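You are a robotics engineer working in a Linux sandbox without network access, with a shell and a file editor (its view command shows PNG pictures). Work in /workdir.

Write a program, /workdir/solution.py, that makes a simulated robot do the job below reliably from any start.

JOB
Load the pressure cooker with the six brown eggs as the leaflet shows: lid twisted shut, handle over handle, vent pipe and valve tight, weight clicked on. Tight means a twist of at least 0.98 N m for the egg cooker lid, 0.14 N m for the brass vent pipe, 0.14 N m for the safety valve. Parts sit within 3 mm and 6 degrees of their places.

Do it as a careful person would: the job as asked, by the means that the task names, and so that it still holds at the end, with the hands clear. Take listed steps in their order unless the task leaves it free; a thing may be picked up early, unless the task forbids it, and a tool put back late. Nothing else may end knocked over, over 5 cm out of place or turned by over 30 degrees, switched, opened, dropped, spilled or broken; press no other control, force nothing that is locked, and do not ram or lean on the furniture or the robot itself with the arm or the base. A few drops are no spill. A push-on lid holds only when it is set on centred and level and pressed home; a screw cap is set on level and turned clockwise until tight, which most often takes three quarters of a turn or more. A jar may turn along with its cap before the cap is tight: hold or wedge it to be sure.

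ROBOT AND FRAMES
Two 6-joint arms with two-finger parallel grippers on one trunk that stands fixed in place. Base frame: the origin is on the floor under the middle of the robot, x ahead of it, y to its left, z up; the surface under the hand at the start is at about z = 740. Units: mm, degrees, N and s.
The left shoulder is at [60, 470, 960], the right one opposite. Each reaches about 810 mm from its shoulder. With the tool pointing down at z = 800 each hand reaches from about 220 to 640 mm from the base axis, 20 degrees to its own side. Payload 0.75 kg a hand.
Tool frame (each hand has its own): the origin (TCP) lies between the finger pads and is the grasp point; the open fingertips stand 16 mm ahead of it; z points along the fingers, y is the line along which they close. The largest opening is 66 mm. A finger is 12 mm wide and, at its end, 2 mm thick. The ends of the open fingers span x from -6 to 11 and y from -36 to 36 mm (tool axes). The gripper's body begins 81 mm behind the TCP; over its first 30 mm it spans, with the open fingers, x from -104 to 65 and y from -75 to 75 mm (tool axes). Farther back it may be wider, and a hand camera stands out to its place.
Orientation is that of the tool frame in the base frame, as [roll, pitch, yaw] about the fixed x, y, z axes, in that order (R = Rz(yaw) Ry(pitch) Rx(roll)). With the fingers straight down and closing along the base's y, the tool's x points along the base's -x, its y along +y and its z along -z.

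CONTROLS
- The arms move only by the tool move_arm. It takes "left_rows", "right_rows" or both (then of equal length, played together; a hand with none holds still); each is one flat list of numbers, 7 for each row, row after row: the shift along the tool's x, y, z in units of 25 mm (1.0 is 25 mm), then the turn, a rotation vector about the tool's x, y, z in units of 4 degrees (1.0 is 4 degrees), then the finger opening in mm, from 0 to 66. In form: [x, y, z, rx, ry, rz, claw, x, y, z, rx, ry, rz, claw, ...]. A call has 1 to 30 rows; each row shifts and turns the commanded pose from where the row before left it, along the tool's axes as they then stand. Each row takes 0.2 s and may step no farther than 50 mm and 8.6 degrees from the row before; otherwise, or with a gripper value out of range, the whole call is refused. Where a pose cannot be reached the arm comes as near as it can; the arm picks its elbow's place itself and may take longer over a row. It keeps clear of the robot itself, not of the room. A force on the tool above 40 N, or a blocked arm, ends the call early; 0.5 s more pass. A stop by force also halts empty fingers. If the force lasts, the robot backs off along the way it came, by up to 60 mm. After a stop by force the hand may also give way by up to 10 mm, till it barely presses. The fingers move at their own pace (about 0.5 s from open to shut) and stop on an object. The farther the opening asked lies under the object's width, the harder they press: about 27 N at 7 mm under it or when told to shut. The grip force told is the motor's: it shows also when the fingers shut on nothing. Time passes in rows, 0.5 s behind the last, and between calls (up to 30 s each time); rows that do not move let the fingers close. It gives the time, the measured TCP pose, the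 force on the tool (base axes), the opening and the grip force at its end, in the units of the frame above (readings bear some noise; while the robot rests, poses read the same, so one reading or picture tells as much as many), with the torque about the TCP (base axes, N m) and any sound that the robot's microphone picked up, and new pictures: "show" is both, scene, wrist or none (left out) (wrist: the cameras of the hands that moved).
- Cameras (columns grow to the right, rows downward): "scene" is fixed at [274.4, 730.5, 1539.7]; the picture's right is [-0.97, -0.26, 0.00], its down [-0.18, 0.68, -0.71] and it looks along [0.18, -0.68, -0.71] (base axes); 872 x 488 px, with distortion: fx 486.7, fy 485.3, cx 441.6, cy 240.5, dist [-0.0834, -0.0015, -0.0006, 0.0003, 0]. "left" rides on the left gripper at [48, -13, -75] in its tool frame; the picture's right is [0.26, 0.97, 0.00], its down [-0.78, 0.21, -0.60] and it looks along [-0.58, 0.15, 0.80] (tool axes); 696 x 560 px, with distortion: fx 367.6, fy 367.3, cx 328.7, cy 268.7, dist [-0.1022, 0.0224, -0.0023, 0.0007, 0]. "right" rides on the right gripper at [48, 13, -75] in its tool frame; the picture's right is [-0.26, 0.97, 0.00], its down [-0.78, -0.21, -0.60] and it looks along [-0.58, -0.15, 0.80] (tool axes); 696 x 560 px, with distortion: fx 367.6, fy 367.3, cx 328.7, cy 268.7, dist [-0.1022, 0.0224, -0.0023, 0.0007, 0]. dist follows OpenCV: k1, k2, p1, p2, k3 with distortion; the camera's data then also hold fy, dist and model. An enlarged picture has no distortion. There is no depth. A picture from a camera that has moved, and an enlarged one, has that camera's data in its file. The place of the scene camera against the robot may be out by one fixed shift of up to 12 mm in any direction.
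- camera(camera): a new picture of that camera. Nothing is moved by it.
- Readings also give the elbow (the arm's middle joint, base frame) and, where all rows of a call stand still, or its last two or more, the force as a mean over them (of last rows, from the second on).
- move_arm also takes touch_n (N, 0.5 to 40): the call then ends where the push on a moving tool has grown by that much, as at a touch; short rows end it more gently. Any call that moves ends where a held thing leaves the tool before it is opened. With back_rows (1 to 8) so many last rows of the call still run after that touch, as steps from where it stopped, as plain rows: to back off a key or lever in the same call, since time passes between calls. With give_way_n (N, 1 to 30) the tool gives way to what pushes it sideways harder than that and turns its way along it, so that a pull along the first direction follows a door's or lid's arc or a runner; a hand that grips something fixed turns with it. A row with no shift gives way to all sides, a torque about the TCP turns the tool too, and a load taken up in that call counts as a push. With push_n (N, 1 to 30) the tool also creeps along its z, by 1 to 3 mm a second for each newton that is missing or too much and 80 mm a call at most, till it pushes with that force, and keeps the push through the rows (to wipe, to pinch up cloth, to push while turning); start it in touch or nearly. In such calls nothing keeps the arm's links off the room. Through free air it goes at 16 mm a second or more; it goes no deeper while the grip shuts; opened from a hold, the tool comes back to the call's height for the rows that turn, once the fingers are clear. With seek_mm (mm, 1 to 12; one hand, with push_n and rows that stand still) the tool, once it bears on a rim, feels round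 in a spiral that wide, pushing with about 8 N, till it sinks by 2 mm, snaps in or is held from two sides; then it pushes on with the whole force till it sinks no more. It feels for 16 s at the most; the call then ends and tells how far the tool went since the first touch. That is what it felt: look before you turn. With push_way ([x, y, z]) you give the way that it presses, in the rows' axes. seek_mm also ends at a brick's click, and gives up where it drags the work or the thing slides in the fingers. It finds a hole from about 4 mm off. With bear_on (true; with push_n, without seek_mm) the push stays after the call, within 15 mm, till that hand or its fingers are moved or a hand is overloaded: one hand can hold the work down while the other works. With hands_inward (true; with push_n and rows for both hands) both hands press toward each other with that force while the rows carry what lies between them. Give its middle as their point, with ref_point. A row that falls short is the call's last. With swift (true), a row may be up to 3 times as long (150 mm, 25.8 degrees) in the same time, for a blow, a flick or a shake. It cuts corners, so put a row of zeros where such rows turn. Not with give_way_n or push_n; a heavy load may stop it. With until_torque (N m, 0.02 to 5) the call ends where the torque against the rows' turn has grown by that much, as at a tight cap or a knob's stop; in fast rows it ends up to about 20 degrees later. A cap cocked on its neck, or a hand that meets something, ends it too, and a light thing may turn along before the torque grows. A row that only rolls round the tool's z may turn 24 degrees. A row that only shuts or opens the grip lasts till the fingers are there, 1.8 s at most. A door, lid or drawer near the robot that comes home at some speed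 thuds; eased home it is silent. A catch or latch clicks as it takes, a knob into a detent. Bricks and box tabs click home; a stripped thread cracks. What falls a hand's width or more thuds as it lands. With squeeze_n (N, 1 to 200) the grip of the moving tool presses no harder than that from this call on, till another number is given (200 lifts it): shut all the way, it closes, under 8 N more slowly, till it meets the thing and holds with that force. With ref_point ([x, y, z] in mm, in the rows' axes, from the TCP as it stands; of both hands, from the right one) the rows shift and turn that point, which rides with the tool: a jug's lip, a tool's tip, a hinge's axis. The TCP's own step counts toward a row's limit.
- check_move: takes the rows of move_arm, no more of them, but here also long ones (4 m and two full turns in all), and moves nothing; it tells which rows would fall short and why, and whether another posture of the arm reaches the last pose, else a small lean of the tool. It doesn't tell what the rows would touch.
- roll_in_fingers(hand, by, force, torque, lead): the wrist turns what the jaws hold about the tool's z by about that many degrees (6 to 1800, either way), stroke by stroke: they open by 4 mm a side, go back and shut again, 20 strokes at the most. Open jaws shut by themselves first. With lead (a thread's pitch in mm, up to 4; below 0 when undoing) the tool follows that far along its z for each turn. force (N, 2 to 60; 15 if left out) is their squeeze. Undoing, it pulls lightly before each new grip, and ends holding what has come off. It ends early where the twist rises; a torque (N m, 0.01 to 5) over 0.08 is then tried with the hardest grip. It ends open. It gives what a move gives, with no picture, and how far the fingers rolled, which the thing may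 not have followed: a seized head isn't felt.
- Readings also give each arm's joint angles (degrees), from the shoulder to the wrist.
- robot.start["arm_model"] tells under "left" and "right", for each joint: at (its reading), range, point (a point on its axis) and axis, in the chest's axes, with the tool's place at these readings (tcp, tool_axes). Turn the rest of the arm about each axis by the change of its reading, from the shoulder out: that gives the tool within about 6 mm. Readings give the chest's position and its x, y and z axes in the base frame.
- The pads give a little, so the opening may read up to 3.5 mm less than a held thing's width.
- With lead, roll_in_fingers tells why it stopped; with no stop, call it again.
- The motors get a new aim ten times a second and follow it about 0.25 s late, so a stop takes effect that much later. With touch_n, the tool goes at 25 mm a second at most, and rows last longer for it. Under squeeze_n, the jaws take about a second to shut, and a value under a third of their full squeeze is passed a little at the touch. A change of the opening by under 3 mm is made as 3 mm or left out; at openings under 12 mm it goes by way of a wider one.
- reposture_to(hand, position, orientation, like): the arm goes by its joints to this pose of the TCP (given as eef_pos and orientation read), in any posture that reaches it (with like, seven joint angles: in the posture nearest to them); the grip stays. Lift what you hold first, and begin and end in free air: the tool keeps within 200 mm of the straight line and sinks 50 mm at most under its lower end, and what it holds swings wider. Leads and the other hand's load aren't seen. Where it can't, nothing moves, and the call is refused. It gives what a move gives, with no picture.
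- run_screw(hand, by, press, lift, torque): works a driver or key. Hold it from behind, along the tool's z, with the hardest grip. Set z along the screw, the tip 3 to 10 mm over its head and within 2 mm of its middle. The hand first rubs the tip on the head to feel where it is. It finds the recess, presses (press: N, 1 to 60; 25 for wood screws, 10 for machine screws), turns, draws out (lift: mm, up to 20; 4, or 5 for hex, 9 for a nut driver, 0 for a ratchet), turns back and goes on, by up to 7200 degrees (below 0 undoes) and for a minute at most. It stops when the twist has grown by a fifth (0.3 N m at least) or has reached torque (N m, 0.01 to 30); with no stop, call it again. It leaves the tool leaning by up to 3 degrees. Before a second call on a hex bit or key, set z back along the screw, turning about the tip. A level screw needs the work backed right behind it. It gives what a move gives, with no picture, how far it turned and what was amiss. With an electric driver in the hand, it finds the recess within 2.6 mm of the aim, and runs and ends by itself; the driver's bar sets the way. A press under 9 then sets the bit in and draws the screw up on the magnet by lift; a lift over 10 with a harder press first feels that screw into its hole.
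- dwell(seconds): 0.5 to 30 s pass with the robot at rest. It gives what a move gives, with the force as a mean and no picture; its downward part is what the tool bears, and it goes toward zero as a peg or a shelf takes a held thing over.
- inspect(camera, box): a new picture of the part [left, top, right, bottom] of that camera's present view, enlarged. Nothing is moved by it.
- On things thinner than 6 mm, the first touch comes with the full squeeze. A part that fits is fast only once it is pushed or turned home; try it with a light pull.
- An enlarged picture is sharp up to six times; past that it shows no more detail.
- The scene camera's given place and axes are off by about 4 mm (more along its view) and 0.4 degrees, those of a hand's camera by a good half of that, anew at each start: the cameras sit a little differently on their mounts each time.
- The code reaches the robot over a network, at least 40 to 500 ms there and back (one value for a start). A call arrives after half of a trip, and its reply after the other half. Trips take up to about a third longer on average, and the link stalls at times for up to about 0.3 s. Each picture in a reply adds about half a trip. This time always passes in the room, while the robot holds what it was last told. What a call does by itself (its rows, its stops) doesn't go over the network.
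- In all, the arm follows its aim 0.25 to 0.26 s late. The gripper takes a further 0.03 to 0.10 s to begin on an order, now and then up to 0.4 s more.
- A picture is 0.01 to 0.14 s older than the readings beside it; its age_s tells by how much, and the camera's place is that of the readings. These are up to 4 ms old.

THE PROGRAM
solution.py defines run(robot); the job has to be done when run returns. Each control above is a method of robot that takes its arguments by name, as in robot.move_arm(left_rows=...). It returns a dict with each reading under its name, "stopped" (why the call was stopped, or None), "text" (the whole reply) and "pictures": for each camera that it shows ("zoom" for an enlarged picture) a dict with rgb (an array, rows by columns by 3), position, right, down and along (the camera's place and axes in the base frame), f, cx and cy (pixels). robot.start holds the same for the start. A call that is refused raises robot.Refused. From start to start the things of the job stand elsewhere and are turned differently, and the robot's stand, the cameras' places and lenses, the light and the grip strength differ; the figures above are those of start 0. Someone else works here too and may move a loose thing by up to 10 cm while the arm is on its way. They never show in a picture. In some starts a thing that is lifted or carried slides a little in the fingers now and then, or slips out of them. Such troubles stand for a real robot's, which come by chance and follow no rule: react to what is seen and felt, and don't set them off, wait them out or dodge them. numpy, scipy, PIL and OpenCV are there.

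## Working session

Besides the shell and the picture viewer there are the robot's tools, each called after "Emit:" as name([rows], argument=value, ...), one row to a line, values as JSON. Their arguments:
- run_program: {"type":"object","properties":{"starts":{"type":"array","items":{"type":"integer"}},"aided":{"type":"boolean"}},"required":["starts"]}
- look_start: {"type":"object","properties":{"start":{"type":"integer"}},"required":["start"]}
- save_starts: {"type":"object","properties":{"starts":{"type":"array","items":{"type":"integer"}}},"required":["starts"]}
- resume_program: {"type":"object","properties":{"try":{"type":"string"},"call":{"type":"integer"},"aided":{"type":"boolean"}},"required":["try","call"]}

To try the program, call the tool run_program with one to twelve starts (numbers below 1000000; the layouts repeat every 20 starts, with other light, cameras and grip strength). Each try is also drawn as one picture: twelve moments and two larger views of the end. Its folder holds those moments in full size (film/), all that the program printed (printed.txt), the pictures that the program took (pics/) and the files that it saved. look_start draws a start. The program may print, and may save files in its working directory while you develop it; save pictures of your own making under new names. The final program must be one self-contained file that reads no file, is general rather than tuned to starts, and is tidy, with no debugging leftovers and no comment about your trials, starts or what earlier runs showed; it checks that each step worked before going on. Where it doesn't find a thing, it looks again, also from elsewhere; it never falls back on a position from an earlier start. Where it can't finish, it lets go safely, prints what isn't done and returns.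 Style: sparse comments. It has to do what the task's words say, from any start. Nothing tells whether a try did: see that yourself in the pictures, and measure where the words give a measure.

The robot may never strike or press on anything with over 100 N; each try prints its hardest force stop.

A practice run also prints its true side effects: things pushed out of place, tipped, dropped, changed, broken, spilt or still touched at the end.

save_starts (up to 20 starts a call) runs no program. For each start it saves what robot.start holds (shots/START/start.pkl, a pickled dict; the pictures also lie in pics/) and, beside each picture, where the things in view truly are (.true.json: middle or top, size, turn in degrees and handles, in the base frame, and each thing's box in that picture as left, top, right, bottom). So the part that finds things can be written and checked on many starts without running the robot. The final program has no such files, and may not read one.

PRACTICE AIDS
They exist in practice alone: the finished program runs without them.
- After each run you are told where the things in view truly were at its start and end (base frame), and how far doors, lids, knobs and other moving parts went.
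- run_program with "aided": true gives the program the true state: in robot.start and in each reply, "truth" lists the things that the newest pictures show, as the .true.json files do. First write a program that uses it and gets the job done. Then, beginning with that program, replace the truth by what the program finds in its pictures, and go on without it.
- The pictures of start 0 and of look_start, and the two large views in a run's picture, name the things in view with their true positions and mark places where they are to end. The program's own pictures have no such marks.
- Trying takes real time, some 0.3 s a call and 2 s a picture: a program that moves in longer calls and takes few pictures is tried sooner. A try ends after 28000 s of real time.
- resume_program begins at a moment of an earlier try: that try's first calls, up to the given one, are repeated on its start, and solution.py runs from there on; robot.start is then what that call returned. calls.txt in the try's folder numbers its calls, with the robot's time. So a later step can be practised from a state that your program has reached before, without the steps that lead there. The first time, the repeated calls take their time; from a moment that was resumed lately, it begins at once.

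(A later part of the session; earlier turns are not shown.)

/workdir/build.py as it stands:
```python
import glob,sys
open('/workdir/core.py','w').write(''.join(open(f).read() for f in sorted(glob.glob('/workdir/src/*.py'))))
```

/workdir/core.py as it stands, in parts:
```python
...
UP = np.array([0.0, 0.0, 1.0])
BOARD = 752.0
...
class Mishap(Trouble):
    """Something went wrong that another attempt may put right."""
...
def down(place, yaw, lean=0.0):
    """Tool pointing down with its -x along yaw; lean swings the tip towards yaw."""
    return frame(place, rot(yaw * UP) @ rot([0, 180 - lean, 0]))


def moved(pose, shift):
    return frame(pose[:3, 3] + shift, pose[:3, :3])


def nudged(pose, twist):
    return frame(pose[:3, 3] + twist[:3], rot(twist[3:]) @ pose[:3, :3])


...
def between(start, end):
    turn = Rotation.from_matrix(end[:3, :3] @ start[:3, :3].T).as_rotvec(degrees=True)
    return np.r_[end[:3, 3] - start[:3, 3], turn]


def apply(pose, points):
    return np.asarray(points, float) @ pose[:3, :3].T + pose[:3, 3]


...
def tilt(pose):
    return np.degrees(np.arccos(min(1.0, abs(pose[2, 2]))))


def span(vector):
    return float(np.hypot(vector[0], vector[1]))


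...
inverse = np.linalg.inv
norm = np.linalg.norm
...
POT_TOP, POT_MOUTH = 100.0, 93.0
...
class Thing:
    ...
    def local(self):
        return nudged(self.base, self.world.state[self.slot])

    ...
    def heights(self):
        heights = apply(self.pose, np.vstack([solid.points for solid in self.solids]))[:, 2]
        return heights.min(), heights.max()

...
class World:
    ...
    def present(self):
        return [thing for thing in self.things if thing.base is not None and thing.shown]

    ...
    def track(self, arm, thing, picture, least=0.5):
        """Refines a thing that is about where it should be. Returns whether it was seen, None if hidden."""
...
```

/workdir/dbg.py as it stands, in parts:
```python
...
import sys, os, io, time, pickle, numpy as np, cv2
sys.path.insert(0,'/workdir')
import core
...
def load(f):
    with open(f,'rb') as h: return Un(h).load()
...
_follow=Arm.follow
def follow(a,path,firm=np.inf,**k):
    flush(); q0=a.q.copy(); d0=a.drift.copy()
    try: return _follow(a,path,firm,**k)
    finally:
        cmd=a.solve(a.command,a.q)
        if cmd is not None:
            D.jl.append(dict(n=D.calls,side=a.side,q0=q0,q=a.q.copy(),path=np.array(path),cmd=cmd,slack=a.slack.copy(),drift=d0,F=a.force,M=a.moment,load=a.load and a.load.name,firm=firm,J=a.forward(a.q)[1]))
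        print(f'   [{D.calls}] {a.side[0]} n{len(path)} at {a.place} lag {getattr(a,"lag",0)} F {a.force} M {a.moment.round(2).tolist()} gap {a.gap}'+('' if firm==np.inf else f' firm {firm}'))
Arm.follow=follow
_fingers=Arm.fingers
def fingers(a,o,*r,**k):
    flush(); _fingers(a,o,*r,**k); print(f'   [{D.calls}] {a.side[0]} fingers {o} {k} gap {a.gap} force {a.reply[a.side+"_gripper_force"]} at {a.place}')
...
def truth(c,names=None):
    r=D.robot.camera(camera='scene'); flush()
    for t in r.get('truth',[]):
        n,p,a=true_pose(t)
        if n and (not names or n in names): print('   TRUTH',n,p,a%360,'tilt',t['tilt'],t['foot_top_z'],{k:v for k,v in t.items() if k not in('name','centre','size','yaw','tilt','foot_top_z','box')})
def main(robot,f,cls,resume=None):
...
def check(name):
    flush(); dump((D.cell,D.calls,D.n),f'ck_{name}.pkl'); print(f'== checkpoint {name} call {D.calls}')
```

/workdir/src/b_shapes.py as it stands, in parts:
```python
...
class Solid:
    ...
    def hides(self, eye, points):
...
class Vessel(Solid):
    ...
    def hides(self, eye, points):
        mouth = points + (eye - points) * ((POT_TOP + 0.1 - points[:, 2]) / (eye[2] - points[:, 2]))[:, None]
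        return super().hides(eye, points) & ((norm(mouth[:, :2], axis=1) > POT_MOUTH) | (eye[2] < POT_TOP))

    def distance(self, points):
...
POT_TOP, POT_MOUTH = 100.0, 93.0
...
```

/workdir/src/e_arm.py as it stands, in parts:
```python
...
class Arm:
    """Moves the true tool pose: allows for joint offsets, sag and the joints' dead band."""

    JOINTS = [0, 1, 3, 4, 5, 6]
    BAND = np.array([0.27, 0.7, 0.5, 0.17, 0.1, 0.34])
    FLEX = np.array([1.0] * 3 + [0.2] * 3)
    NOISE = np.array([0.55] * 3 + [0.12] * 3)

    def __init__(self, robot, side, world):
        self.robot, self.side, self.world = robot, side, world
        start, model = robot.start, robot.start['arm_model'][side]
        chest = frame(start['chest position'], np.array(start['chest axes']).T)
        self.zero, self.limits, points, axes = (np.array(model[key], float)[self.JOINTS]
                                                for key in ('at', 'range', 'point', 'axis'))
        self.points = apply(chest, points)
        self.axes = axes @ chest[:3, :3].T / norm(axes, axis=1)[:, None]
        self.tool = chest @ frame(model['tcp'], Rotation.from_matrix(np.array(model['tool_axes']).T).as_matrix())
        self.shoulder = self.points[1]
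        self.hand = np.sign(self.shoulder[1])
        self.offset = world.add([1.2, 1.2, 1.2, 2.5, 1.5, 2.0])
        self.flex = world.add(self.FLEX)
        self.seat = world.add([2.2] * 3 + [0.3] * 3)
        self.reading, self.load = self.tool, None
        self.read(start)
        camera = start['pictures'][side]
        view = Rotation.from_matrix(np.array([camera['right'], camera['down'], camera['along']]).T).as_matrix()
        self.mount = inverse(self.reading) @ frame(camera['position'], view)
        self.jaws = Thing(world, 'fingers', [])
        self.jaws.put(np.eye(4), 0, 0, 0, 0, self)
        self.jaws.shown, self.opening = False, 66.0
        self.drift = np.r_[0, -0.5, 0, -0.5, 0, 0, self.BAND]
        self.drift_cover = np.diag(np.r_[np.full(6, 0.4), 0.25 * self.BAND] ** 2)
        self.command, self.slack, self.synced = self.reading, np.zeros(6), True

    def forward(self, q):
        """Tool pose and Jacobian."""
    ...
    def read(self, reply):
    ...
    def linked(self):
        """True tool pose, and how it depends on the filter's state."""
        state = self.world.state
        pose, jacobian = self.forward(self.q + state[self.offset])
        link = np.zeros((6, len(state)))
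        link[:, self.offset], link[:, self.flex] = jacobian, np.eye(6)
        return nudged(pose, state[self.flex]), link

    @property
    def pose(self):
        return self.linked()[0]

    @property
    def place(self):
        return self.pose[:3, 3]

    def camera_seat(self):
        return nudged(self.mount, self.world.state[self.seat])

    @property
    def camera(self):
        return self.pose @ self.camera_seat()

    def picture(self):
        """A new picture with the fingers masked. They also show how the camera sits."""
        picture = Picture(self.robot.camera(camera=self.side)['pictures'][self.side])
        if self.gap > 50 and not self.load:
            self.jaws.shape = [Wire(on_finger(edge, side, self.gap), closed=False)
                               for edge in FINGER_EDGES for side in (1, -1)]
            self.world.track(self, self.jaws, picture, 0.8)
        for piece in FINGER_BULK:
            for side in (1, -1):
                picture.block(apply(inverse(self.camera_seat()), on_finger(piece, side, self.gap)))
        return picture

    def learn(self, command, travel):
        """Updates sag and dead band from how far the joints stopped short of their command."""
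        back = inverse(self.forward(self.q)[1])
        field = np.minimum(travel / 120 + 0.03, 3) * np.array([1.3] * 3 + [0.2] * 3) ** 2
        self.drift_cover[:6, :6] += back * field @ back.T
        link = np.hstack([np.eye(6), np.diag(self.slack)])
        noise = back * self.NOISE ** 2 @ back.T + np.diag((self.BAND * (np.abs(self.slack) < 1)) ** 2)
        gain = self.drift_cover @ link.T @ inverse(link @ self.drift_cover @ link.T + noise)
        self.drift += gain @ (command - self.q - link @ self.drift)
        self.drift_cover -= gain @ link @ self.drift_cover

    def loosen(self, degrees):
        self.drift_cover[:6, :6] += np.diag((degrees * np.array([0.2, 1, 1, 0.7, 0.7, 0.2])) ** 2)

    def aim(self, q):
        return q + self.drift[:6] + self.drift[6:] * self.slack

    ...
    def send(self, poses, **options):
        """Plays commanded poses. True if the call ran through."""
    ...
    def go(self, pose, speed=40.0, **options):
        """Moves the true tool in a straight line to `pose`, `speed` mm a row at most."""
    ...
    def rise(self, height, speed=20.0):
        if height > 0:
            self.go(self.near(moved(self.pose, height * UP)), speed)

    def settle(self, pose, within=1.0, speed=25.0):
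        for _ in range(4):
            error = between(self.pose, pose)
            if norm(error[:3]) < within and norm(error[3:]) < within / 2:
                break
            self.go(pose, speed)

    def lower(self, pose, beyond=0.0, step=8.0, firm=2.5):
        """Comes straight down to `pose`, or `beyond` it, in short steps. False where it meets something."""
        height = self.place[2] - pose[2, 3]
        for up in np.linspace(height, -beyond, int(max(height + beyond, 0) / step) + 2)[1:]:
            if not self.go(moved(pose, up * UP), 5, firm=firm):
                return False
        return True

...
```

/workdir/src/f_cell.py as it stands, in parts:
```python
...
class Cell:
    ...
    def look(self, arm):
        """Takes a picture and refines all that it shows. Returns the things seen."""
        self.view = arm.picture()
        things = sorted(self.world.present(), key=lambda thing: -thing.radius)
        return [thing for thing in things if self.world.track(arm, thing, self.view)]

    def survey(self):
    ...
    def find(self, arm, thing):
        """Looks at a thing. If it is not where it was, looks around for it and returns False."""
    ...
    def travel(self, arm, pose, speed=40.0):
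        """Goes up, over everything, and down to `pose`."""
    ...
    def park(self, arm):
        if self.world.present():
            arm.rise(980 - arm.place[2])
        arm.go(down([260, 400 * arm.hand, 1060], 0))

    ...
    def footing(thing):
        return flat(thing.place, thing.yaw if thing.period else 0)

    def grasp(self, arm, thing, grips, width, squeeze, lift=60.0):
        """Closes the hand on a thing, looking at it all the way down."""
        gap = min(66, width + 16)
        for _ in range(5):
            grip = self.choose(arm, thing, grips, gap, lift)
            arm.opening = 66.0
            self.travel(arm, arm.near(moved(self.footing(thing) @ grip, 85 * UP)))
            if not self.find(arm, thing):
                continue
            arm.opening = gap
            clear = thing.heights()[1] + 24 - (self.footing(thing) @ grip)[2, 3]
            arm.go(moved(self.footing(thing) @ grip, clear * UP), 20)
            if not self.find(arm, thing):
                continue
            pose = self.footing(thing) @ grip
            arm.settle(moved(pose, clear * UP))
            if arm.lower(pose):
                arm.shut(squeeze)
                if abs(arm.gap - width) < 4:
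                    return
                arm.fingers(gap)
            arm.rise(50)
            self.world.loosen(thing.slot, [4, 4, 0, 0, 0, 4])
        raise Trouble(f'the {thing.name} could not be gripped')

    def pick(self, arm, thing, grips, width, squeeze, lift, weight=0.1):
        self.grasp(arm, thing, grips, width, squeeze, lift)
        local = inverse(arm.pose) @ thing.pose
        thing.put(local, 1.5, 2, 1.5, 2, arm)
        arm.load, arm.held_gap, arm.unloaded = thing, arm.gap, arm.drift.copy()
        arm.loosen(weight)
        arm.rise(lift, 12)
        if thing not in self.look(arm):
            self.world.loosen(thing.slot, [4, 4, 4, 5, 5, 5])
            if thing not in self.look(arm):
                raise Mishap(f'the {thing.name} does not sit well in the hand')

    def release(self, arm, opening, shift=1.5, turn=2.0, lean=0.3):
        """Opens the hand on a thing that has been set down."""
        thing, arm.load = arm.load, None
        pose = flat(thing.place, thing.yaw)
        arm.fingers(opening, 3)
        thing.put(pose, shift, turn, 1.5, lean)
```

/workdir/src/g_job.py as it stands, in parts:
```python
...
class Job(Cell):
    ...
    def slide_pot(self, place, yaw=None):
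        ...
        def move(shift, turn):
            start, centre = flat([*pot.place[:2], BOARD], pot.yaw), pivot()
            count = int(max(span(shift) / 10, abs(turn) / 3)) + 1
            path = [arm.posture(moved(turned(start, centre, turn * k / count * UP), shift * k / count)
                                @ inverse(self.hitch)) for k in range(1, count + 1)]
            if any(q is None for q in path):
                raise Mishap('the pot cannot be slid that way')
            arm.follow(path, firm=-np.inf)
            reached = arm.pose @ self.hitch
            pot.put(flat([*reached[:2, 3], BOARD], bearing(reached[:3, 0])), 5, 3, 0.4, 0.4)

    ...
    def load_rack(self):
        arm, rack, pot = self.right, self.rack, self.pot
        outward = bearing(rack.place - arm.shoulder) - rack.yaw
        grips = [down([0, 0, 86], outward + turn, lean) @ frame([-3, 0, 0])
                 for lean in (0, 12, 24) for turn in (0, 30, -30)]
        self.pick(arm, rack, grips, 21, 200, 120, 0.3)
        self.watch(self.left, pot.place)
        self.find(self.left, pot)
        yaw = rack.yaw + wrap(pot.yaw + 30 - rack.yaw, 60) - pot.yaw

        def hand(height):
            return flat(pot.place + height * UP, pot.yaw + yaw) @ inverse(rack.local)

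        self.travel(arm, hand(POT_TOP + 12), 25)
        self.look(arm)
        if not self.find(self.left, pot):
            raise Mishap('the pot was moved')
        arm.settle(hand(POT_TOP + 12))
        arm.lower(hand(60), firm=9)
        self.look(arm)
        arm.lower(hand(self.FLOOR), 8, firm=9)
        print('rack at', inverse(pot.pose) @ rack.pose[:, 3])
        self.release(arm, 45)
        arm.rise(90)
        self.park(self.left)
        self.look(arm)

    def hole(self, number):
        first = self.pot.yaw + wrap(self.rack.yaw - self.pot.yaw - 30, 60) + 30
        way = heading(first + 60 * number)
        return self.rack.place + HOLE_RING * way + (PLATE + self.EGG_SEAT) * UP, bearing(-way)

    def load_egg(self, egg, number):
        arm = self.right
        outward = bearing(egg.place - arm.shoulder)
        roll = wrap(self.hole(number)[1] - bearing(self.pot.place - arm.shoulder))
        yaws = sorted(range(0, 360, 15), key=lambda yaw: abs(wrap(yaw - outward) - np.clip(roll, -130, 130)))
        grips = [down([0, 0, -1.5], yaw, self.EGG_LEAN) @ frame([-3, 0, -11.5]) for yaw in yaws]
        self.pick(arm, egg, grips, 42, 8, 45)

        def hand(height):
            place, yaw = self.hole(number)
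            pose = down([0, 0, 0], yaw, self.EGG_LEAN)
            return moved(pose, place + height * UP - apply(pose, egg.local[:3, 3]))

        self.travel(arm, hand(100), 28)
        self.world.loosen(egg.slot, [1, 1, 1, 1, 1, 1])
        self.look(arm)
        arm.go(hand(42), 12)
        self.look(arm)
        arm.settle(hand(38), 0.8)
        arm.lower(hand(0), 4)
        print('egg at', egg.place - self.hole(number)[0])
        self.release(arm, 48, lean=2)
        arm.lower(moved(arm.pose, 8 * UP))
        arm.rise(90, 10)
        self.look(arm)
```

```bash
cd /workdir; python3 - <<'EOF'
import re
p='src/e_arm.py'; s=open(p).read()
s=s.replace("BAND = np.array([0.27, 0.7, 0.5, 0.17, 0.1, 0.34])","BAND = np.array([0.27, 0.85, 0.5, 0.17, 0.1, 0.34])")
s=s.replace("""        self.command, self.slack, self.synced = self.reading, np.zeros(6), True
""","""        self.command, self.slack, self.synced = self.reading, np.zeros(6), True
        self.drags, self.weight = [4.0], 0.0
""")
s=s.replace("""        self.drift_cover[:6, :6] += back * field @ back.T
""","""        keep = np.r_[np.ones(6), np.full(6, np.exp(-travel / 600))]
        self.drift[6:] = self.BAND + keep[6:] * (self.drift[6:] - self.BAND)
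        self.drift_cover *= np.outer(keep, keep)
        self.drift_cover[:6, :6] += back * field @ back.T
        self.drift_cover[6:, 6:] += np.diag((1 - keep[6:] ** 2) * (0.25 * self.BAND) ** 2)
""")
a=s.index("    def follow("); b=s.index("    def go(")
s=s[:a]+'''    @property
    def support(self):
        """Upward force on the hand beyond the friction of a descent."""
        return self.force[2] + self.weight - np.percentile(self.drags[-9:], 70)

    def follow(self, path, touch=None, **options):
        """Takes the joints along `path`. With `touch`, False if that many newtons hold the hand up."""
        poses, last, start = [self.command], self.q, self.reading
        for q in path:
            self.slack = np.clip(self.slack + (q - last) / 0.12, -1, 1)
            pose, last = self.forward(self.aim(q))[0], q
            step = between(poses[-1], pose)
            parts = int(max(norm(step[:3]) / 48, norm(step[3:]) / 8.3)) + 1
            poses += [nudged(poses[-1], step * k / parts) for k in range(1, parts)] + [pose]
        through = self.send(poses[1:], **options)
        if not through and touch is None:
            raise Mishap(f'the {self.side} arm was stopped on its way')
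        end = self.forward(last)[0]
        way, self.lag = between(start, end), between(self.reading, end)
        free = through and (touch is None or self.support < touch)
        if free and self.synced:
            self.learn(self.aim(last), norm(way[:3]) + 2 * norm(way[3:]))
            if way[2] < -2 * span(way) - 3 and (touch is None or self.support < 1):
                self.drags.append(self.force[2] + self.weight)
        elif free and touch is None:
            self.command, self.synced = self.forward(self.aim(self.q))[0], True
            self.loosen(0.2)
        return free

'''+s[b:]
a=s.index("    def settle("); b=s.index("    def fingers(")
s=s[:a]+'''    def lower(self, pose, beyond=0.0, step=8.0, touch=3.0):
        """Comes straight down to `pose`, or `beyond` it, in short steps. False where it meets something."""
        height = self.place[2] - pose[2, 3]
        for up in np.linspace(height, -beyond, int(max(height + beyond, 0) / step) + 2)[1:]:
            if not self.go(moved(pose, up * UP), 5, touch=touch):
                return False
        return True

'''+s[b:]
open(p,'w').write(s)

p='src/f_cell.py'; s=open(p).read()
s=s.replace("""        things = sorted(self.world.present(), key=lambda thing: -thing.radius)
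        return [thing for thing in things if self.world.track(arm, thing, self.view)]
""","""        seen = []
        for thing in sorted(self.world.present(), key=lambda thing: (not thing.holder, -thing.radius)):
            for slip in (0.15, 1) if thing.holder else (0,):
                self.world.loosen(thing.slot, slip * np.array([3, 1, 5, 3, 6, 3]))
                found = self.world.track(arm, thing, self.view)
                if found is not False:
                    break
            if found:
                seen.append(thing)
        return seen
""")
s=s.replace("""            clear = thing.heights()[1] + 24 - (self.footing(thing) @ grip)[2, 3]
            arm.go(moved(self.footing(thing) @ grip, clear * UP), 20)
            if not self.find(arm, thing):
                continue
            pose = self.footing(thing) @ grip
            arm.settle(moved(pose, clear * UP))
            if arm.lower(pose):
""","""            clear = thing.heights()[1] + 30 - (self.footing(thing) @ grip)[2, 3]
            arm.go(moved(self.footing(thing) @ grip, clear * UP), 20)
            if not self.find(arm, thing):
                continue
            if arm.lower(self.footing(thing) @ grip):
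""")
s=s.replace("""        arm.load, arm.held_gap, arm.unloaded = thing, arm.gap, arm.drift.copy()
        arm.loosen(weight)
        arm.rise(lift, 12)
        if thing not in self.look(arm):
            self.world.loosen(thing.slot, [4, 4, 4, 5, 5, 5])
            if thing not in self.look(arm):
                raise Mishap(f'the {thing.name} does not sit well in the hand')
""","""        arm.load, arm.held_gap, arm.unloaded, arm.weight = thing, arm.gap, arm.drift.copy(), weight
        arm.loosen(0.2 * weight)
        arm.rise(lift, 12)
        self.check_load(arm)

    def check_load(self, arm):
        if arm.load not in self.look(arm) and arm.load not in self.look(arm):
            raise Mishap(f'the {arm.load.name} does not sit well in the hand')
""")
s=s.replace("""        thing, arm.load = arm.load, None
""","""        thing, arm.load = arm.load, None
        arm.loosen(0.2 * arm.weight)
        arm.weight = 0.0
""")
open(p,'w').write(s)

p='src/g_job.py'; s=open(p).read()
s=s.replace("arm.follow(path, firm=-np.inf)","arm.follow(path, touch=-np.inf)")
s=s.replace("21, 200, 120, 0.3)","21, 200, 120, 1.2)")
a=s.index("        self.travel(arm, hand(POT_TOP + 12), 25)"); b=s.index("    def hole(")
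s=s[:a]+'''        self.travel(arm, hand(POT_TOP + 35), 25)
        self.check_load(arm)
        if not self.find(self.left, pot):
            raise Mishap('the pot was moved')
        if arm.lower(hand(60)):
            self.check_load(arm)
            arm.lower(hand(self.FLOOR), 10)
        self.check_load(arm)
        print('rack at', inverse(pot.pose) @ rack.pose[:, 3])
        if rack.place[2] > BOARD + self.FLOOR + 6:
            raise Mishap('the rack does not go down into the pot')
        self.release(arm, 45)
        arm.rise(90)
        self.park(self.left)
        self.look(arm)

'''+s[b:]
a=s.index("        self.pick(arm, egg, grips")
s=s[:a]+'''        self.pick(arm, egg, grips, 42, 8, 45, 0.6)

        def hand(height):
            place, yaw = self.hole(number)
            pose = down([0, 0, 0], yaw, self.EGG_LEAN)
            return moved(pose, place + height * UP - apply(pose, egg.local[:3, 3]))

        self.travel(arm, hand(100), 28)
        self.check_load(arm)
        arm.go(hand(55), 12)
        self.check_load(arm)
        arm.lower(hand(10)) and arm.lower(hand(0), 1, 4)
        print('egg at', egg.place - self.hole(number)[0], tilt(egg.pose))
        if norm(egg.place - self.hole(number)[0]) > 5:
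            raise Mishap('the egg does not go into its hole')
        self.release(arm, 48, lean=2)
        arm.rise(8, 5)
        arm.rise(90, 10)
        self.look(arm)
'''
open(p,'w').write(s)

p='dbg.py'; s=open(p).read()
s=s.replace("def follow(a,path,firm=np.inf,**k):","def follow(a,path,touch=None,**k):").replace("_follow(a,path,firm,**k)","_follow(a,path,touch,**k)").replace("firm=firm","touch=touch").replace("""('' if firm==np.inf else f' firm {firm}')""","""('' if touch is None else f' supp {a.support:.1f}')""")
open(p,'w').write(s)
EOF
python3 build.py; cat > solution.py <<'EOF'
import sys; sys.path.insert(0,'/workdir')
from dbg import *
def job(c):
    for a in (c.left,c.right): a.drags,a.weight=[4.0],0.0
    eggs=sorted(c.eggs,key=lambda e:-span(e.place-c.right.shoulder))
    for k,e in enumerate(eggs):
        c.load_egg(e,k); truth(c,['egg','rack']); check(f'egg{k}')
def run(robot): main(robot,job,Job,'/workdir/runs/021_start0/ck_rack.pkl')
EOF
```

```text
(no output)
```

Emit:
resume_program(try="021_start0", call=89, aided=true)

```text
start 0: the program ran to its end; ended at 393 s after 215 calls; force stops 0; side effects: none; picture: runs/022_start0/film.png
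truly, at the start (base frame, mm): egg rack middle [570.0, -275.0, 797.0], turned -90.0 degrees; brown egg middle [433.0, -270.0, 785.0], turned -90.0 degrees; brown egg middle [433.0, -335.0, 785.0], turned -90.0 degrees; brown egg middle [433.0, -400.0, 785.0], turned -90.0 degrees; brown egg middle [371.0, -270.0, 785.0], turned -90.0 degrees; brown egg middle [371.0, -335.0, 785.0], turned -90.0 degrees; brown egg middle [371.0, -400.0, 785.0], turned -90.0 degrees; egg cooker lid middle [502.0, 237.0, 779.0], turned -55.0 degrees; brass vent pipe middle [380.0, 370.0, 777.0], turned -90.0 degrees; safety valve middle [380.0, 305.0, 768.0], turned -90.0 degrees; whistle weight middle [380.0, 240.0, 770.0], turned -90.0 degrees; egg cooker pot middle [508.0, -51.0, 802.0], turned -50.0 degrees; cooker parts board middle [500.0, -20.0, 754.0], turned -90.0 degrees
truly, at the end (base frame, mm): egg rack middle [447.0, -108.0, 801.0], turned -102.0 degrees; brown egg middle [435.0, -165.0, 791.0], turned -70.0 degrees; brown egg middle [491.0, -146.0, 791.0], turned -84.0 degrees; brown egg middle [502.0, -90.0, 791.0], turned -25.0 degrees; brown egg middle [459.0, -52.0, 791.0], turned -116.0 degrees; brown egg middle [403.0, -70.0, 791.0], turned -72.0 degrees; brown egg middle [392.0, -127.0, 791.0], turned -57.0 degrees; egg cooker lid middle [502.0, 237.0, 779.0], turned -55.0 degrees; brass vent pipe middle [380.0, 370.0, 777.0], turned -90.0 degrees; safety valve middle [380.0, 305.0, 768.0], turned -90.0 degrees; whistle weight middle [380.0, 240.0, 770.0], turned -90.0 degrees; egg cooker pot middle [412.0, -144.0, 802.0], turned -44.0 degrees; cooker parts board middle [500.0, -20.0, 754.0], turned -90.0 degrees
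calls 304 looks 55 cpu 13 wall 277
```

```bash
cd /workdir; grep -E "egg at|check" runs/022_start0/log.txt; grep TRUTH runs/022_start0/log.txt | tail -7; sed -n 1,60p runs/022_start0/log.txt | cut -c1-230
```

```text
egg at [ 0.2  0.2 -1.3] 1.4591989320250194
== checkpoint egg0 call 125
egg at [ 0.5 -0.8 -0.1] 3.1735727132436486
== checkpoint egg1 call 160
egg at [-0.5 -1.6 -2.6] 1.4543754564072926
== checkpoint egg2 call 197
egg at [-0.2 -0.8 -0.4] 1.8752626966877408
== checkpoint egg3 call 233
egg at [-0.7 -0.8 -1.7] 1.661525053341011
== checkpoint egg4 call 268
egg at [0.  0.1 1. ] 1.3769118780689953
== checkpoint egg5 call 304
   TRUTH rack [ 447. -108.  756.] 258.0 tilt 0 [756.0, 846.0] {}
   TRUTH egg [ 435. -165.  791.] 0 tilt 3 [762.0, 820.0] {}
   TRUTH egg [ 491. -146.  791.] 0 tilt 6 [760.0, 822.0] {}
   TRUTH egg [502. -90. 791.] 0 tilt 0 [763.0, 819.0] {}
   TRUTH egg [459. -52. 791.] 0 tilt 3 [761.0, 821.0] {}
   TRUTH egg [403. -70. 791.] 0 tilt 2 [762.0, 820.0] {}
   TRUTH egg [ 392. -127.  791.] 0 tilt 0 [763.0, 819.0] {}
   [90] r n10 at [ 432.4 -272.1  890.7] lag [ 1.6  1.8 -1.8 -0.3  0.1 -0. ] F [ 8.8  4.4 -1.4] M [-0.04, 0.08, -0.06] gap 66.1
   [91] r n1 at [ 433.3 -270.2  879.9] lag [ 0.8 -0.2 -0.3  0.   0.2  0.3] F [-1.1 -1.9  1.2] M [0.03, 0.06, 0.07] gap 66.1
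  look 20 [92] right at [ 433.3 -270.2  879.9]
     NO lid 0.16/0/31 [553.3 265.1 752.1] 214.7; NO pot 0.46/3/272 [ 446.3 -113.6  752.1] 224.7; rack 0.53/1/67 [ 447.3 -112.5  756.2] 19.3; egg 1 0.88/0/46; egg 5 0.88/0/70; egg 6 0.86/0/51
   [93] r n3 at [ 432.4 -269.9  844.4] lag [ 1.6 -0.4 -1.6  0.1  0.1 -0.1] F [1.2 1.3 1.9] M [-0.04, 0.06, -0.1] gap 58.1
  look 21 [94] right at [ 432.4 -269.9  844.4]
     NO pot 0.36/6/164 [ 446.4 -113.5  752. ] 224.7; NO rack 0.47/1/44 [ 447.2 -112.5  756. ] 19.3; egg 1 0.85/0/42; egg 5 0.92/0/70; egg 6 0.88/0/46
   [95] r n2 at [ 434.  -269.7  837.2] lag [-0.  -0.6 -0.1 -0.1  0.  -0.1] F [0.1 1.9 2.5] M [-0.05, 0.0, -0.09] gap 58.1 supp -0.1
   [96] r n2 at [ 434.1 -269.8  830.7] lag [-0.1 -0.5 -0.7 -0.2  0.1 -0.1] F [1.3 1.  3.1] M [0.02, 0.09, 0.03] gap 58.1 supp 0.1
   [97] r n2 at [ 434.9 -271.1  822.8] lag [-0.9  0.8  0.1 -0.2  0.1 -0. ] F [0.7 0.2 3.6] M [0.02, 0.09, 0.02] gap 58.1 supp 0.2
   [98] r n2 at [ 434.8 -270.4  815.5] lag [-0.8  0.1  0.4 -0.1  0.2  0.1] F [ 0.6 -0.7  2.8] M [-0.02, 0.11, 0.07] gap 58.1 supp -0.4
   [99] r n2 at [ 433.2 -270.2  808.7] lag [ 0.8 -0.1  0.2 -0.1  0.1  0.1] F [1.6 0.2 3.4] M [-0.04, 0.11, 0.05] gap 58.1 supp 0.0
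   [100] r n2 at [ 432.5 -270.8  801.2] lag [ 1.5  0.6  0.6  0.2 -0.3  0. ] F [-2.4 -2.1  2.9] M [0.0, 0.06, 0.05] gap 58.1 supp -0.4
   [101] r n2 at [ 433.2 -270.5  795.1] lag [ 0.8  0.3 -0.4  0.1 -0.2 -0.1] F [0.7 0.5 1.6] M [-0.02, 0.17, 0.05] gap 58.1 supp -1.4
   [102] r fingers 0 {'squeeze_n': 8} gap 42.2 force 5.7 at [ 433.2 -271.7  793.4]
   [103] r fingers 0 {} gap 42.2 force 4.9 at [ 433.2 -271.7  793.3]
   [104] r n5 at [ 434.5 -270.6  838.5] lag [-1.3 -1.2 -0.1  0.  -0.2 -0.1] F [-1.   0.3 -5. ] M [0.02, -0.09, -0.02] gap 42.2
  look 22 [105] right at [ 434.5 -270.6  838.5]
     egg 5 0.84/1/58 [ 1.  -0.1  9.5] t5.4; pot 0.67/2/112 [ 446.3 -113.6  752. ] 224.7; egg 1 0.77/0/41; egg 6 0.86/0/44
   [106] r n5 at [ 433.7 -270.5  905.2] lag [ 0.7  0.1 -0.8 -0.  -0.  -0. ] F [-0.1  0.2 -5.9] M [-0.04, -0.14, -0.08] gap 42.2
   [107] r n5 at [ 436.1 -167.2  900.8] lag [ 0.7 -0.4  3.6  0.2  0.1  0.1] F [-7.2 -6.8 -1.4] M [0.1, -0.02, -0.13] gap 42.2
   [108] r n1 at [ 437.4 -167.2  901.3] lag [-0.6 -0.4  0.7  0.1  0.  -0.1] F [-4.  -2.9 -1. ] M [-0.06, 0.01, -0.08] gap 42.2
  look 23 [109] right at [ 437.4 -167.2  901.3]
     egg 5 0.90/1/56 [ 0.8 -0.1  9.8] t5.2; lid 0.60/2/109 [553.4 265.  752.1] 214.7; NO pot 0.43/1/300 [ 446.2 -113.6  752. ] 224.7; rack 0.50/1/165 [ 447.2 -112.5  755.9] 19.2
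   [110] r n5 at [ 436.5 -168.   858. ] lag [ 0.   0.4 -0.8 -0.1 -0.1 -0.1] F [1.5 0.7 2.5] M [-0.09, 0.06, 0.09] gap 42.2
  look 24 [111] right at [ 436.5 -168.   858. ]
     egg 5 0.90/0/56 [ 0.7 -0.1  9.7] t5.5; NO lid 0.24/1/57 [553.5 265.  752.1] 214.7; NO pot 0.49/1/317 [ 446.3 -113.6  752. ] 224.7; NO rack 0.40/1/197 [ 447.3 -112.5  756. ] 19.1
   [112] r n2 at [ 436.3 -168.1  848.8] lag [ 0.2  0.4  1.6  0.1 -0.2 -0. ] F [-1.3 -1.3  0.8] M [0.08, 0.02, 0.06] gap 42.2 supp -1.7
   [113] r n2 at [ 436.3 -168.6  843.9] lag [ 0.2  0.9 -1.2  0.2 -0.2 -0. ] F [1.1 0.4 2.2] M [0.02, 0.08, 0.05] gap 42.2 supp -0.3
   [114] r n3 at [ 436.5 -168.1  836.6] lag [ 0.   0.3 -1.5  0.2  0.2  0. ] F [1.3 0.2 2.3] M [-0.04, 0.08, 0.02] gap 42.2 supp -0.1
   [115] r n3 at [ 436.5 -167.4  827.2] lag [ 0.  -0.4  0.3  0.1  0.1  0. ] F [1.5 0.9 2.8] M [-0.09, 0.0, 0.04] gap 42.2 supp 0.4
   [116] r n2 at [ 435.8 -167.2  819.7] lag [ 0.7 -0.6  0.1  0.  -0.1  0.1] F [0.  1.1 2.1] M [-0.06, 0.03, -0.09] gap 42.2 supp -0.3
   [117] r n2 at [ 437.4 -168.2  812. ] lag [-0.9  0.4  0.2 -0.1 -0.1  0.2] F [0.9 1.3 2.3] M [-0.08, 0.03, -0.09] gap 42.2 supp 0.0
   [118] r n1 at [ 437.1 -169.1  807.3] lag [-0.6  1.3  1.1  0.  -0.1  0.1] F [2.7 1.3 1.4] M [-0.02, 0.07, -0.09] gap 42.2 supp -0.9
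   [119] r n1 at [ 436.4 -168.3  805.4] lag [ 0.1  0.5 -0.6 -0.1  0.2 -0.1] F [1.2 1.7 3.6] M [-0.09, 0.06, -0.04] gap 42.2 supp 1.3
   [120] r n2 at [ 436.7 -167.6  800.9] lag [-0.2 -0.2  0.3  0.1  0.  -0.1] F [-7.1 -5.6  1.4] M [-0.05, 0.09, 0.07] gap 42.2 supp -0.9
egg at [ 0.2  0.2 -1.3] 1.4591989320250194
   [121] r fingers 48 {} gap 47.9 force 0.0 at [ 437.1 -167.3  800.8]
   [122] r n3 at [ 437.4 -167.3  808.3] lag [-0.3 -0.   0.5  0.2 -0.   0.1] F [ 0.5  0.5 -4.3] M [0.09, -0.04, 0.04] gap 47.9
   [123] r n12 at [ 437.2 -167.   897.3] lag [ 0.2 -0.3  1.  -0.1 -0.1 -0.3] F [-0.3 -0.3 -4.4] M [0.04, -0.09, -0.05] gap 47.9
  look 25 [124] right at [ 437.2 -167.   897.3]
     lid 0.66/1/114 [553.5 264.9 752.1] 214.7; NO pot 0.44/2/314 [ 446.2 -113.7  752. ] 224.7; NO rack 0.45/3/210 [ 447.3 -112.6  755.9] 19.1; egg 5 0.92/1/70
   TRUTH rack [ 449. -109.  756.] 257.0 tilt 0 [756.0, 846.0] {}
   TRUTH egg [ 436. -166.  791.] 0 tilt 4 [762.0, 821.0] {}
   TRUTH egg [ 433. -335.  785.] 0 tilt 0 [757.0, 813.0] {}
   TRUTH egg [ 371. -270.  785.] 0 tilt 0 [757.0, 813.0] {}
   TRUTH egg [ 371. -335.  785.] 0 tilt 0 [757.0, 813.0] {}
   TRUTH egg [ 371. -400.  785.] 0 tilt 0 [757.0, 813.0] {}
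== checkpoint egg0 call 125
   [126] r n10 at [ 427.3 -334.4  890. ] lag [ 1.  -1.5 -1.1 -0.2  0.4  0.1] F [ 7.   4.  -1.1] M [-0.02, 0.1, -0.13] gap 66.1
   [127] r n1 at [ 428.3 -336.6  878.9] lag [ 0.1  0.8  0.8 -0.1 -0.1 -0.1] F [0.9 1.  3.1] M [-0.06, 0.04, -0.06] gap 66.1
  look 26 [128] right at [ 428.3 -336.6  878.9]
     pot 0.61/1/171 [ 446.5 -113.4  752. ] 224.7; egg 1 0.92/1/70; egg 2 0.89/0/50; egg 3 0.92/0/70; egg 4 0.84/0/38; egg 6 0.89/1/70
   [129] r n3 at [ 428.4 -336.7  841.6] lag [ 0.   0.9  1.3  0.1 -0.2  0.3] F [ 1.3 -0.5  2.7] M [-0.03, 0.1, 0.07] gap 57.0
  look 27 [130] right at [ 428.4 -336.7  841.6]
     pot 0.59/3/122 [ 446.3 -113.5  752. ] 224.6; egg 1 0.92/0/70; egg 2 0.84/0/32; egg 3 0.87/0/70; egg 4 0.85/0/35; egg 6 0.89/1/70
   [131] r n2 at [ 429.1 -334.7  835. ] lag [-0.8 -1.1 -1.   0.  -0.2 -0.2] F [1.7 0.  2.7] M [-0.03, 0.12, 0.07] gap 57.0 supp -0.2
   [132] r n3 at [ 428.7 -335.5  827. ] lag [-0.3 -0.4 -0.8 -0.   0.3 -0.1] F [2. 0. 3.] M [-0.02, 0.11, 0.03] gap 57.0 supp 0.0
   [133] r n3 at [ 425.6 -335.1  818.8] lag [ 2.8 -0.7 -0.5 -0.2 -0.2  0. ] F [-1.2  0.5  2.1] M [-0.04, -0.01, -0.05] gap 57.0 supp -0.9
   [134] r n3 at [ 427.6 -335.2  811.6] lag [ 0.8 -0.6 -1.1 -0.2 -0.   0. ] F [-5.1 -2.1  1.6] M [-0.04, 0.08, 0.07] gap 57.0 supp -1.4
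```

View /workdir/runs/022_start0/look055.jpg

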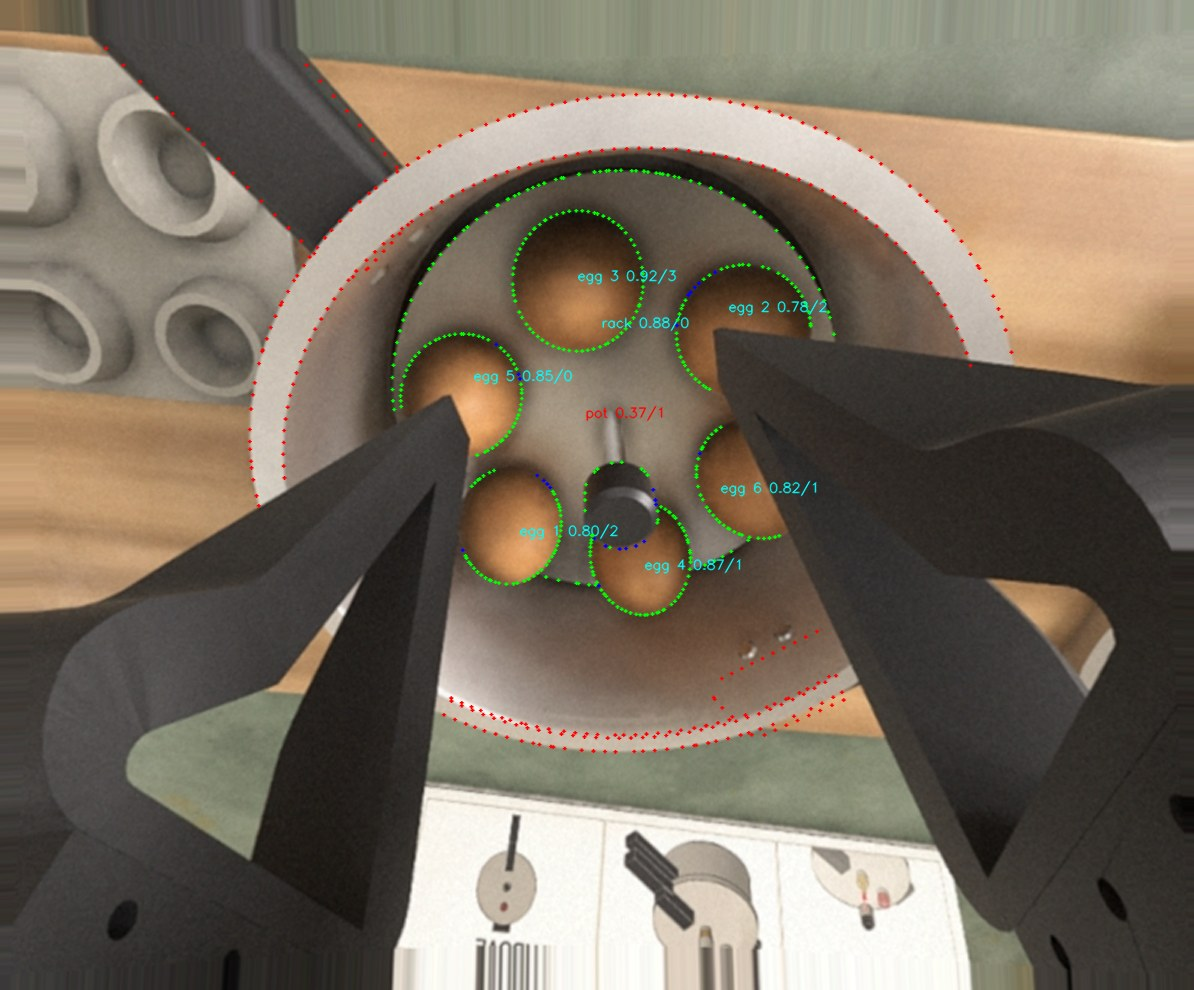

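```bash
cd /workdir; python3 - <<'EOF'
p='src/b_shapes.py'; s=open(p).read()
s=s.replace("""        return super().hides(eye, points) & ((norm(mouth[:, :2], axis=1) > POT_MOUTH) | (eye[2] < POT_TOP))
""","""        inside = np.maximum(norm(mouth[:, :2], axis=1), norm(points[:, :2], axis=1)) < POT_MOUTH + 0.1
        return super().hides(eye, points) & ~(inside & (eye[2] > POT_TOP))
""")
open(p,'w').write(s)
EOF
python3 build.py; grep -E "TRUTH egg" runs/022_start0/log.txt | grep 791 | cut -c1-70 | awk '{printf "%s | ", $0; if (NR==1||NR==3||NR==6||NR==10||NR==15||NR==21) print ""}' | sed 's/TRUTH egg//g; s/  */ /g'; grep "TRUTH rack" runs/022_start0/log.txt; grep -B4 -A3 "egg at" runs/022_start0/log.txt | sed -n 10,20p | cut -c1-200; grep -E "egg . [0-9./]+ \[" runs/022_start0/log.txt | cut -c1-60
```

```text
 [ 436. -166. 791.] 0 tilt 4 [762.0, 821.0] {} | 
 [ 436. -166. 791.] 0 tilt 3 [762.0, 821.0] {} | [ 492. -148. 791.] 0 tilt 7 [760.0, 822.0] {} | 
 [ 434. -166. 791.] 0 tilt 3 [762.0, 821.0] {} | [ 490. -147. 791.] 0 tilt 6 [760.0, 822.0] {} | [502. -90. 791.] 0 tilt 0 [763.0, 819.0] {} | 
 [ 434. -166. 791.] 0 tilt 3 [762.0, 821.0] {} | [ 490. -147. 791.] 0 tilt 6 [760.0, 822.0] {} | [502. -90. 791.] 0 tilt 0 [763.0, 819.0] {} | [459. -52. 791.] 0 tilt 3 [761.0, 821.0] {} | 
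 [ 434. -166. 791.] 0 tilt 3 [762.0, 820.0] {} | [ 490. -147. 791.] 0 tilt 6 [760.0, 822.0] {} | [501. -90. 791.] 0 tilt 0 [763.0, 819.0] {} | [458. -52. 791.] 0 tilt 3 [761.0, 821.0] {} | [403. -70. 791.] 0 tilt 2 [762.0, 820.0] {} | 
 [ 435. -165. 791.] 0 tilt 3 [762.0, 820.0] {} | [ 491. -146. 791.] 0 tilt 6 [760.0, 822.0] {} | [502. -90. 791.] 0 tilt 0 [763.0, 819.0] {} | [459. -52. 791.] 0 tilt 3 [761.0, 821.0] {} | [403. -70. 791.] 0 tilt 2 [762.0, 820.0] {} | [ 392. -127. 791.] 0 tilt 0 [763.0, 819.0] {} | 
   TRUTH rack [ 449. -109.  756.] 257.0 tilt 0 [756.0, 846.0] {}
   TRUTH rack [ 449. -109.  756.] 257.0 tilt 0 [756.0, 846.0] {}
   TRUTH rack [ 447. -109.  756.] 258.0 tilt 0 [756.0, 846.0] {}
   TRUTH rack [ 447. -109.  756.] 258.0 tilt 0 [756.0, 846.0] {}
   TRUTH rack [ 446. -109.  756.] 258.0 tilt 0 [756.0, 846.0] {}
   TRUTH rack [ 447. -108.  756.] 258.0 tilt 0 [756.0, 846.0] {}
   [152] r n2 at [ 486.9 -149.   811. ] lag [ 2.2  0.5  2.1  0.4 -0.5 -0.4] F [-4.7 -2.8  1.2] M [0.08, -0.04, 0.06] gap 42.2 supp -0.5
   [153] r n1 at [ 488.4 -148.3  809.1] lag [ 0.7 -0.2 -1.   0.3 -0.2 -0.4] F [-2.1 -1.8  1.6] M [-0.05, 0.08, 0.08] gap 42.2 supp -0.1
   [154] r n2 at [ 490.3 -148.7  806.8] lag [-1.2  0.1 -1.7 -0.1  0.1  0. ] F [1.1 1.2 2. ] M [-0.09, 0.09, 0.09] gap 42.2 supp 0.3
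   [155] r n2 at [ 489.6 -149.4  803. ] lag [-0.5  0.8 -0.9 -0.2  0.2  0.1] F [2.4 0.9 3. ] M [-0.04, 0.08, 0.04] gap 42.2 supp 1.3
egg at [ 0.5 -0.8 -0.1] 3.1735727132436486
   [156] r fingers 48 {} gap 47.9 force 0.0 at [ 489.7 -149.5  803. ]
   [157] r n3 at [ 491.  -148.4  808.1] lag [-1.3 -1.1  2.9  0.  -0.1  0.2] F [-0.6 -1.4 -4. ] M [0.08, -0.04, -0.06] gap 48.3
   [158] r n12 at [ 491.6 -147.8  897.7] lag [-0.6 -0.5  0.4  0.   0.   0. ] F [ 1.8  1.1 -4.4] M [0.06, -0.08, -0.08] gap 47.9
--
   [189] r n1 at [498.8 -94.2 810.1] lag [-0.8 -0.1  0.8 -0.   0.3 -0.2] F [1.9 1.8 2.4] M [-0.02, 0.09, 0.07] gap 42.2 supp 0.1
   [190] r n1 at [498.6 -94.4 808.3] lag [-0.6  0.1 -0.6 -0.   0.2  0.2] F [-0.5 -0.7  2.4] M [-0.04, 0.08, 0.04] gap 42.2 supp 0.1
     egg 5 0.84/1/58 [ 1.  -0.1  9.5] t5.4; pot 0.67/2/112 [
     egg 5 0.90/1/56 [ 0.8 -0.1  9.8] t5.2; lid 0.60/2/109 [
     egg 5 0.90/0/56 [ 0.7 -0.1  9.7] t5.5; NO lid 0.24/1/57
     egg 1 0.89/1/58 [ 2.  -0.1 10.2] t3.8; pot 0.53/1/100 [
     egg 1 0.88/0/58 [ 2.  -0.1 10.4] t3.5; pot 0.79/2/267 [
     egg 1 0.89/1/56 [ 1.7 -0.2 10.7] t2.9; pot 0.82/1/283 [
     egg 4 0.85/1/56 [ 3.5 -0.   9.8] t4.3; NO pot 0.15/0/27
     egg 4 0.85/0/55 [ 3.5 -0.   9.8] t4.3; pot 0.53/1/318 [
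     egg 4 0.90/1/57 [ 3.3 -0.1 10.3] t4.0; pot 0.64/1/353 [
     egg 6 0.89/1/57 [ 3.9 -0.   9.5] t4.4; pot 0.62/2/71 [ 
     egg 6 0.88/0/58 [ 3.8 -0.1  9.5] t4.1; pot 0.66/1/320 [
     egg 6 0.87/0/57 [ 3.6 -0.1  9.9] t4.1; NO pot 0.44/4/33
     egg 2 0.90/0/54 [ 2.  -0.1 10.7] t5.2; egg 3 0.81/0/25
     egg 2 0.82/0/55 [ 1.9 -0.  10.7] t4.8; pot 0.86/3/274 [
     egg 2 0.85/1/56 [ 1.8 -0.1 10.7] t4.3; pot 0.81/0/286 [
     egg 3 0.85/1/56 [ 2.2 -0.   9.6] t5.1
     egg 3 0.87/0/56 [ 2.2 -0.   9.4] t5.2; pot 0.56/3/308 [
     egg 3 0.90/0/56 [ 2.2 -0.   9.4] t5.0; pot 0.56/2/329 [
```

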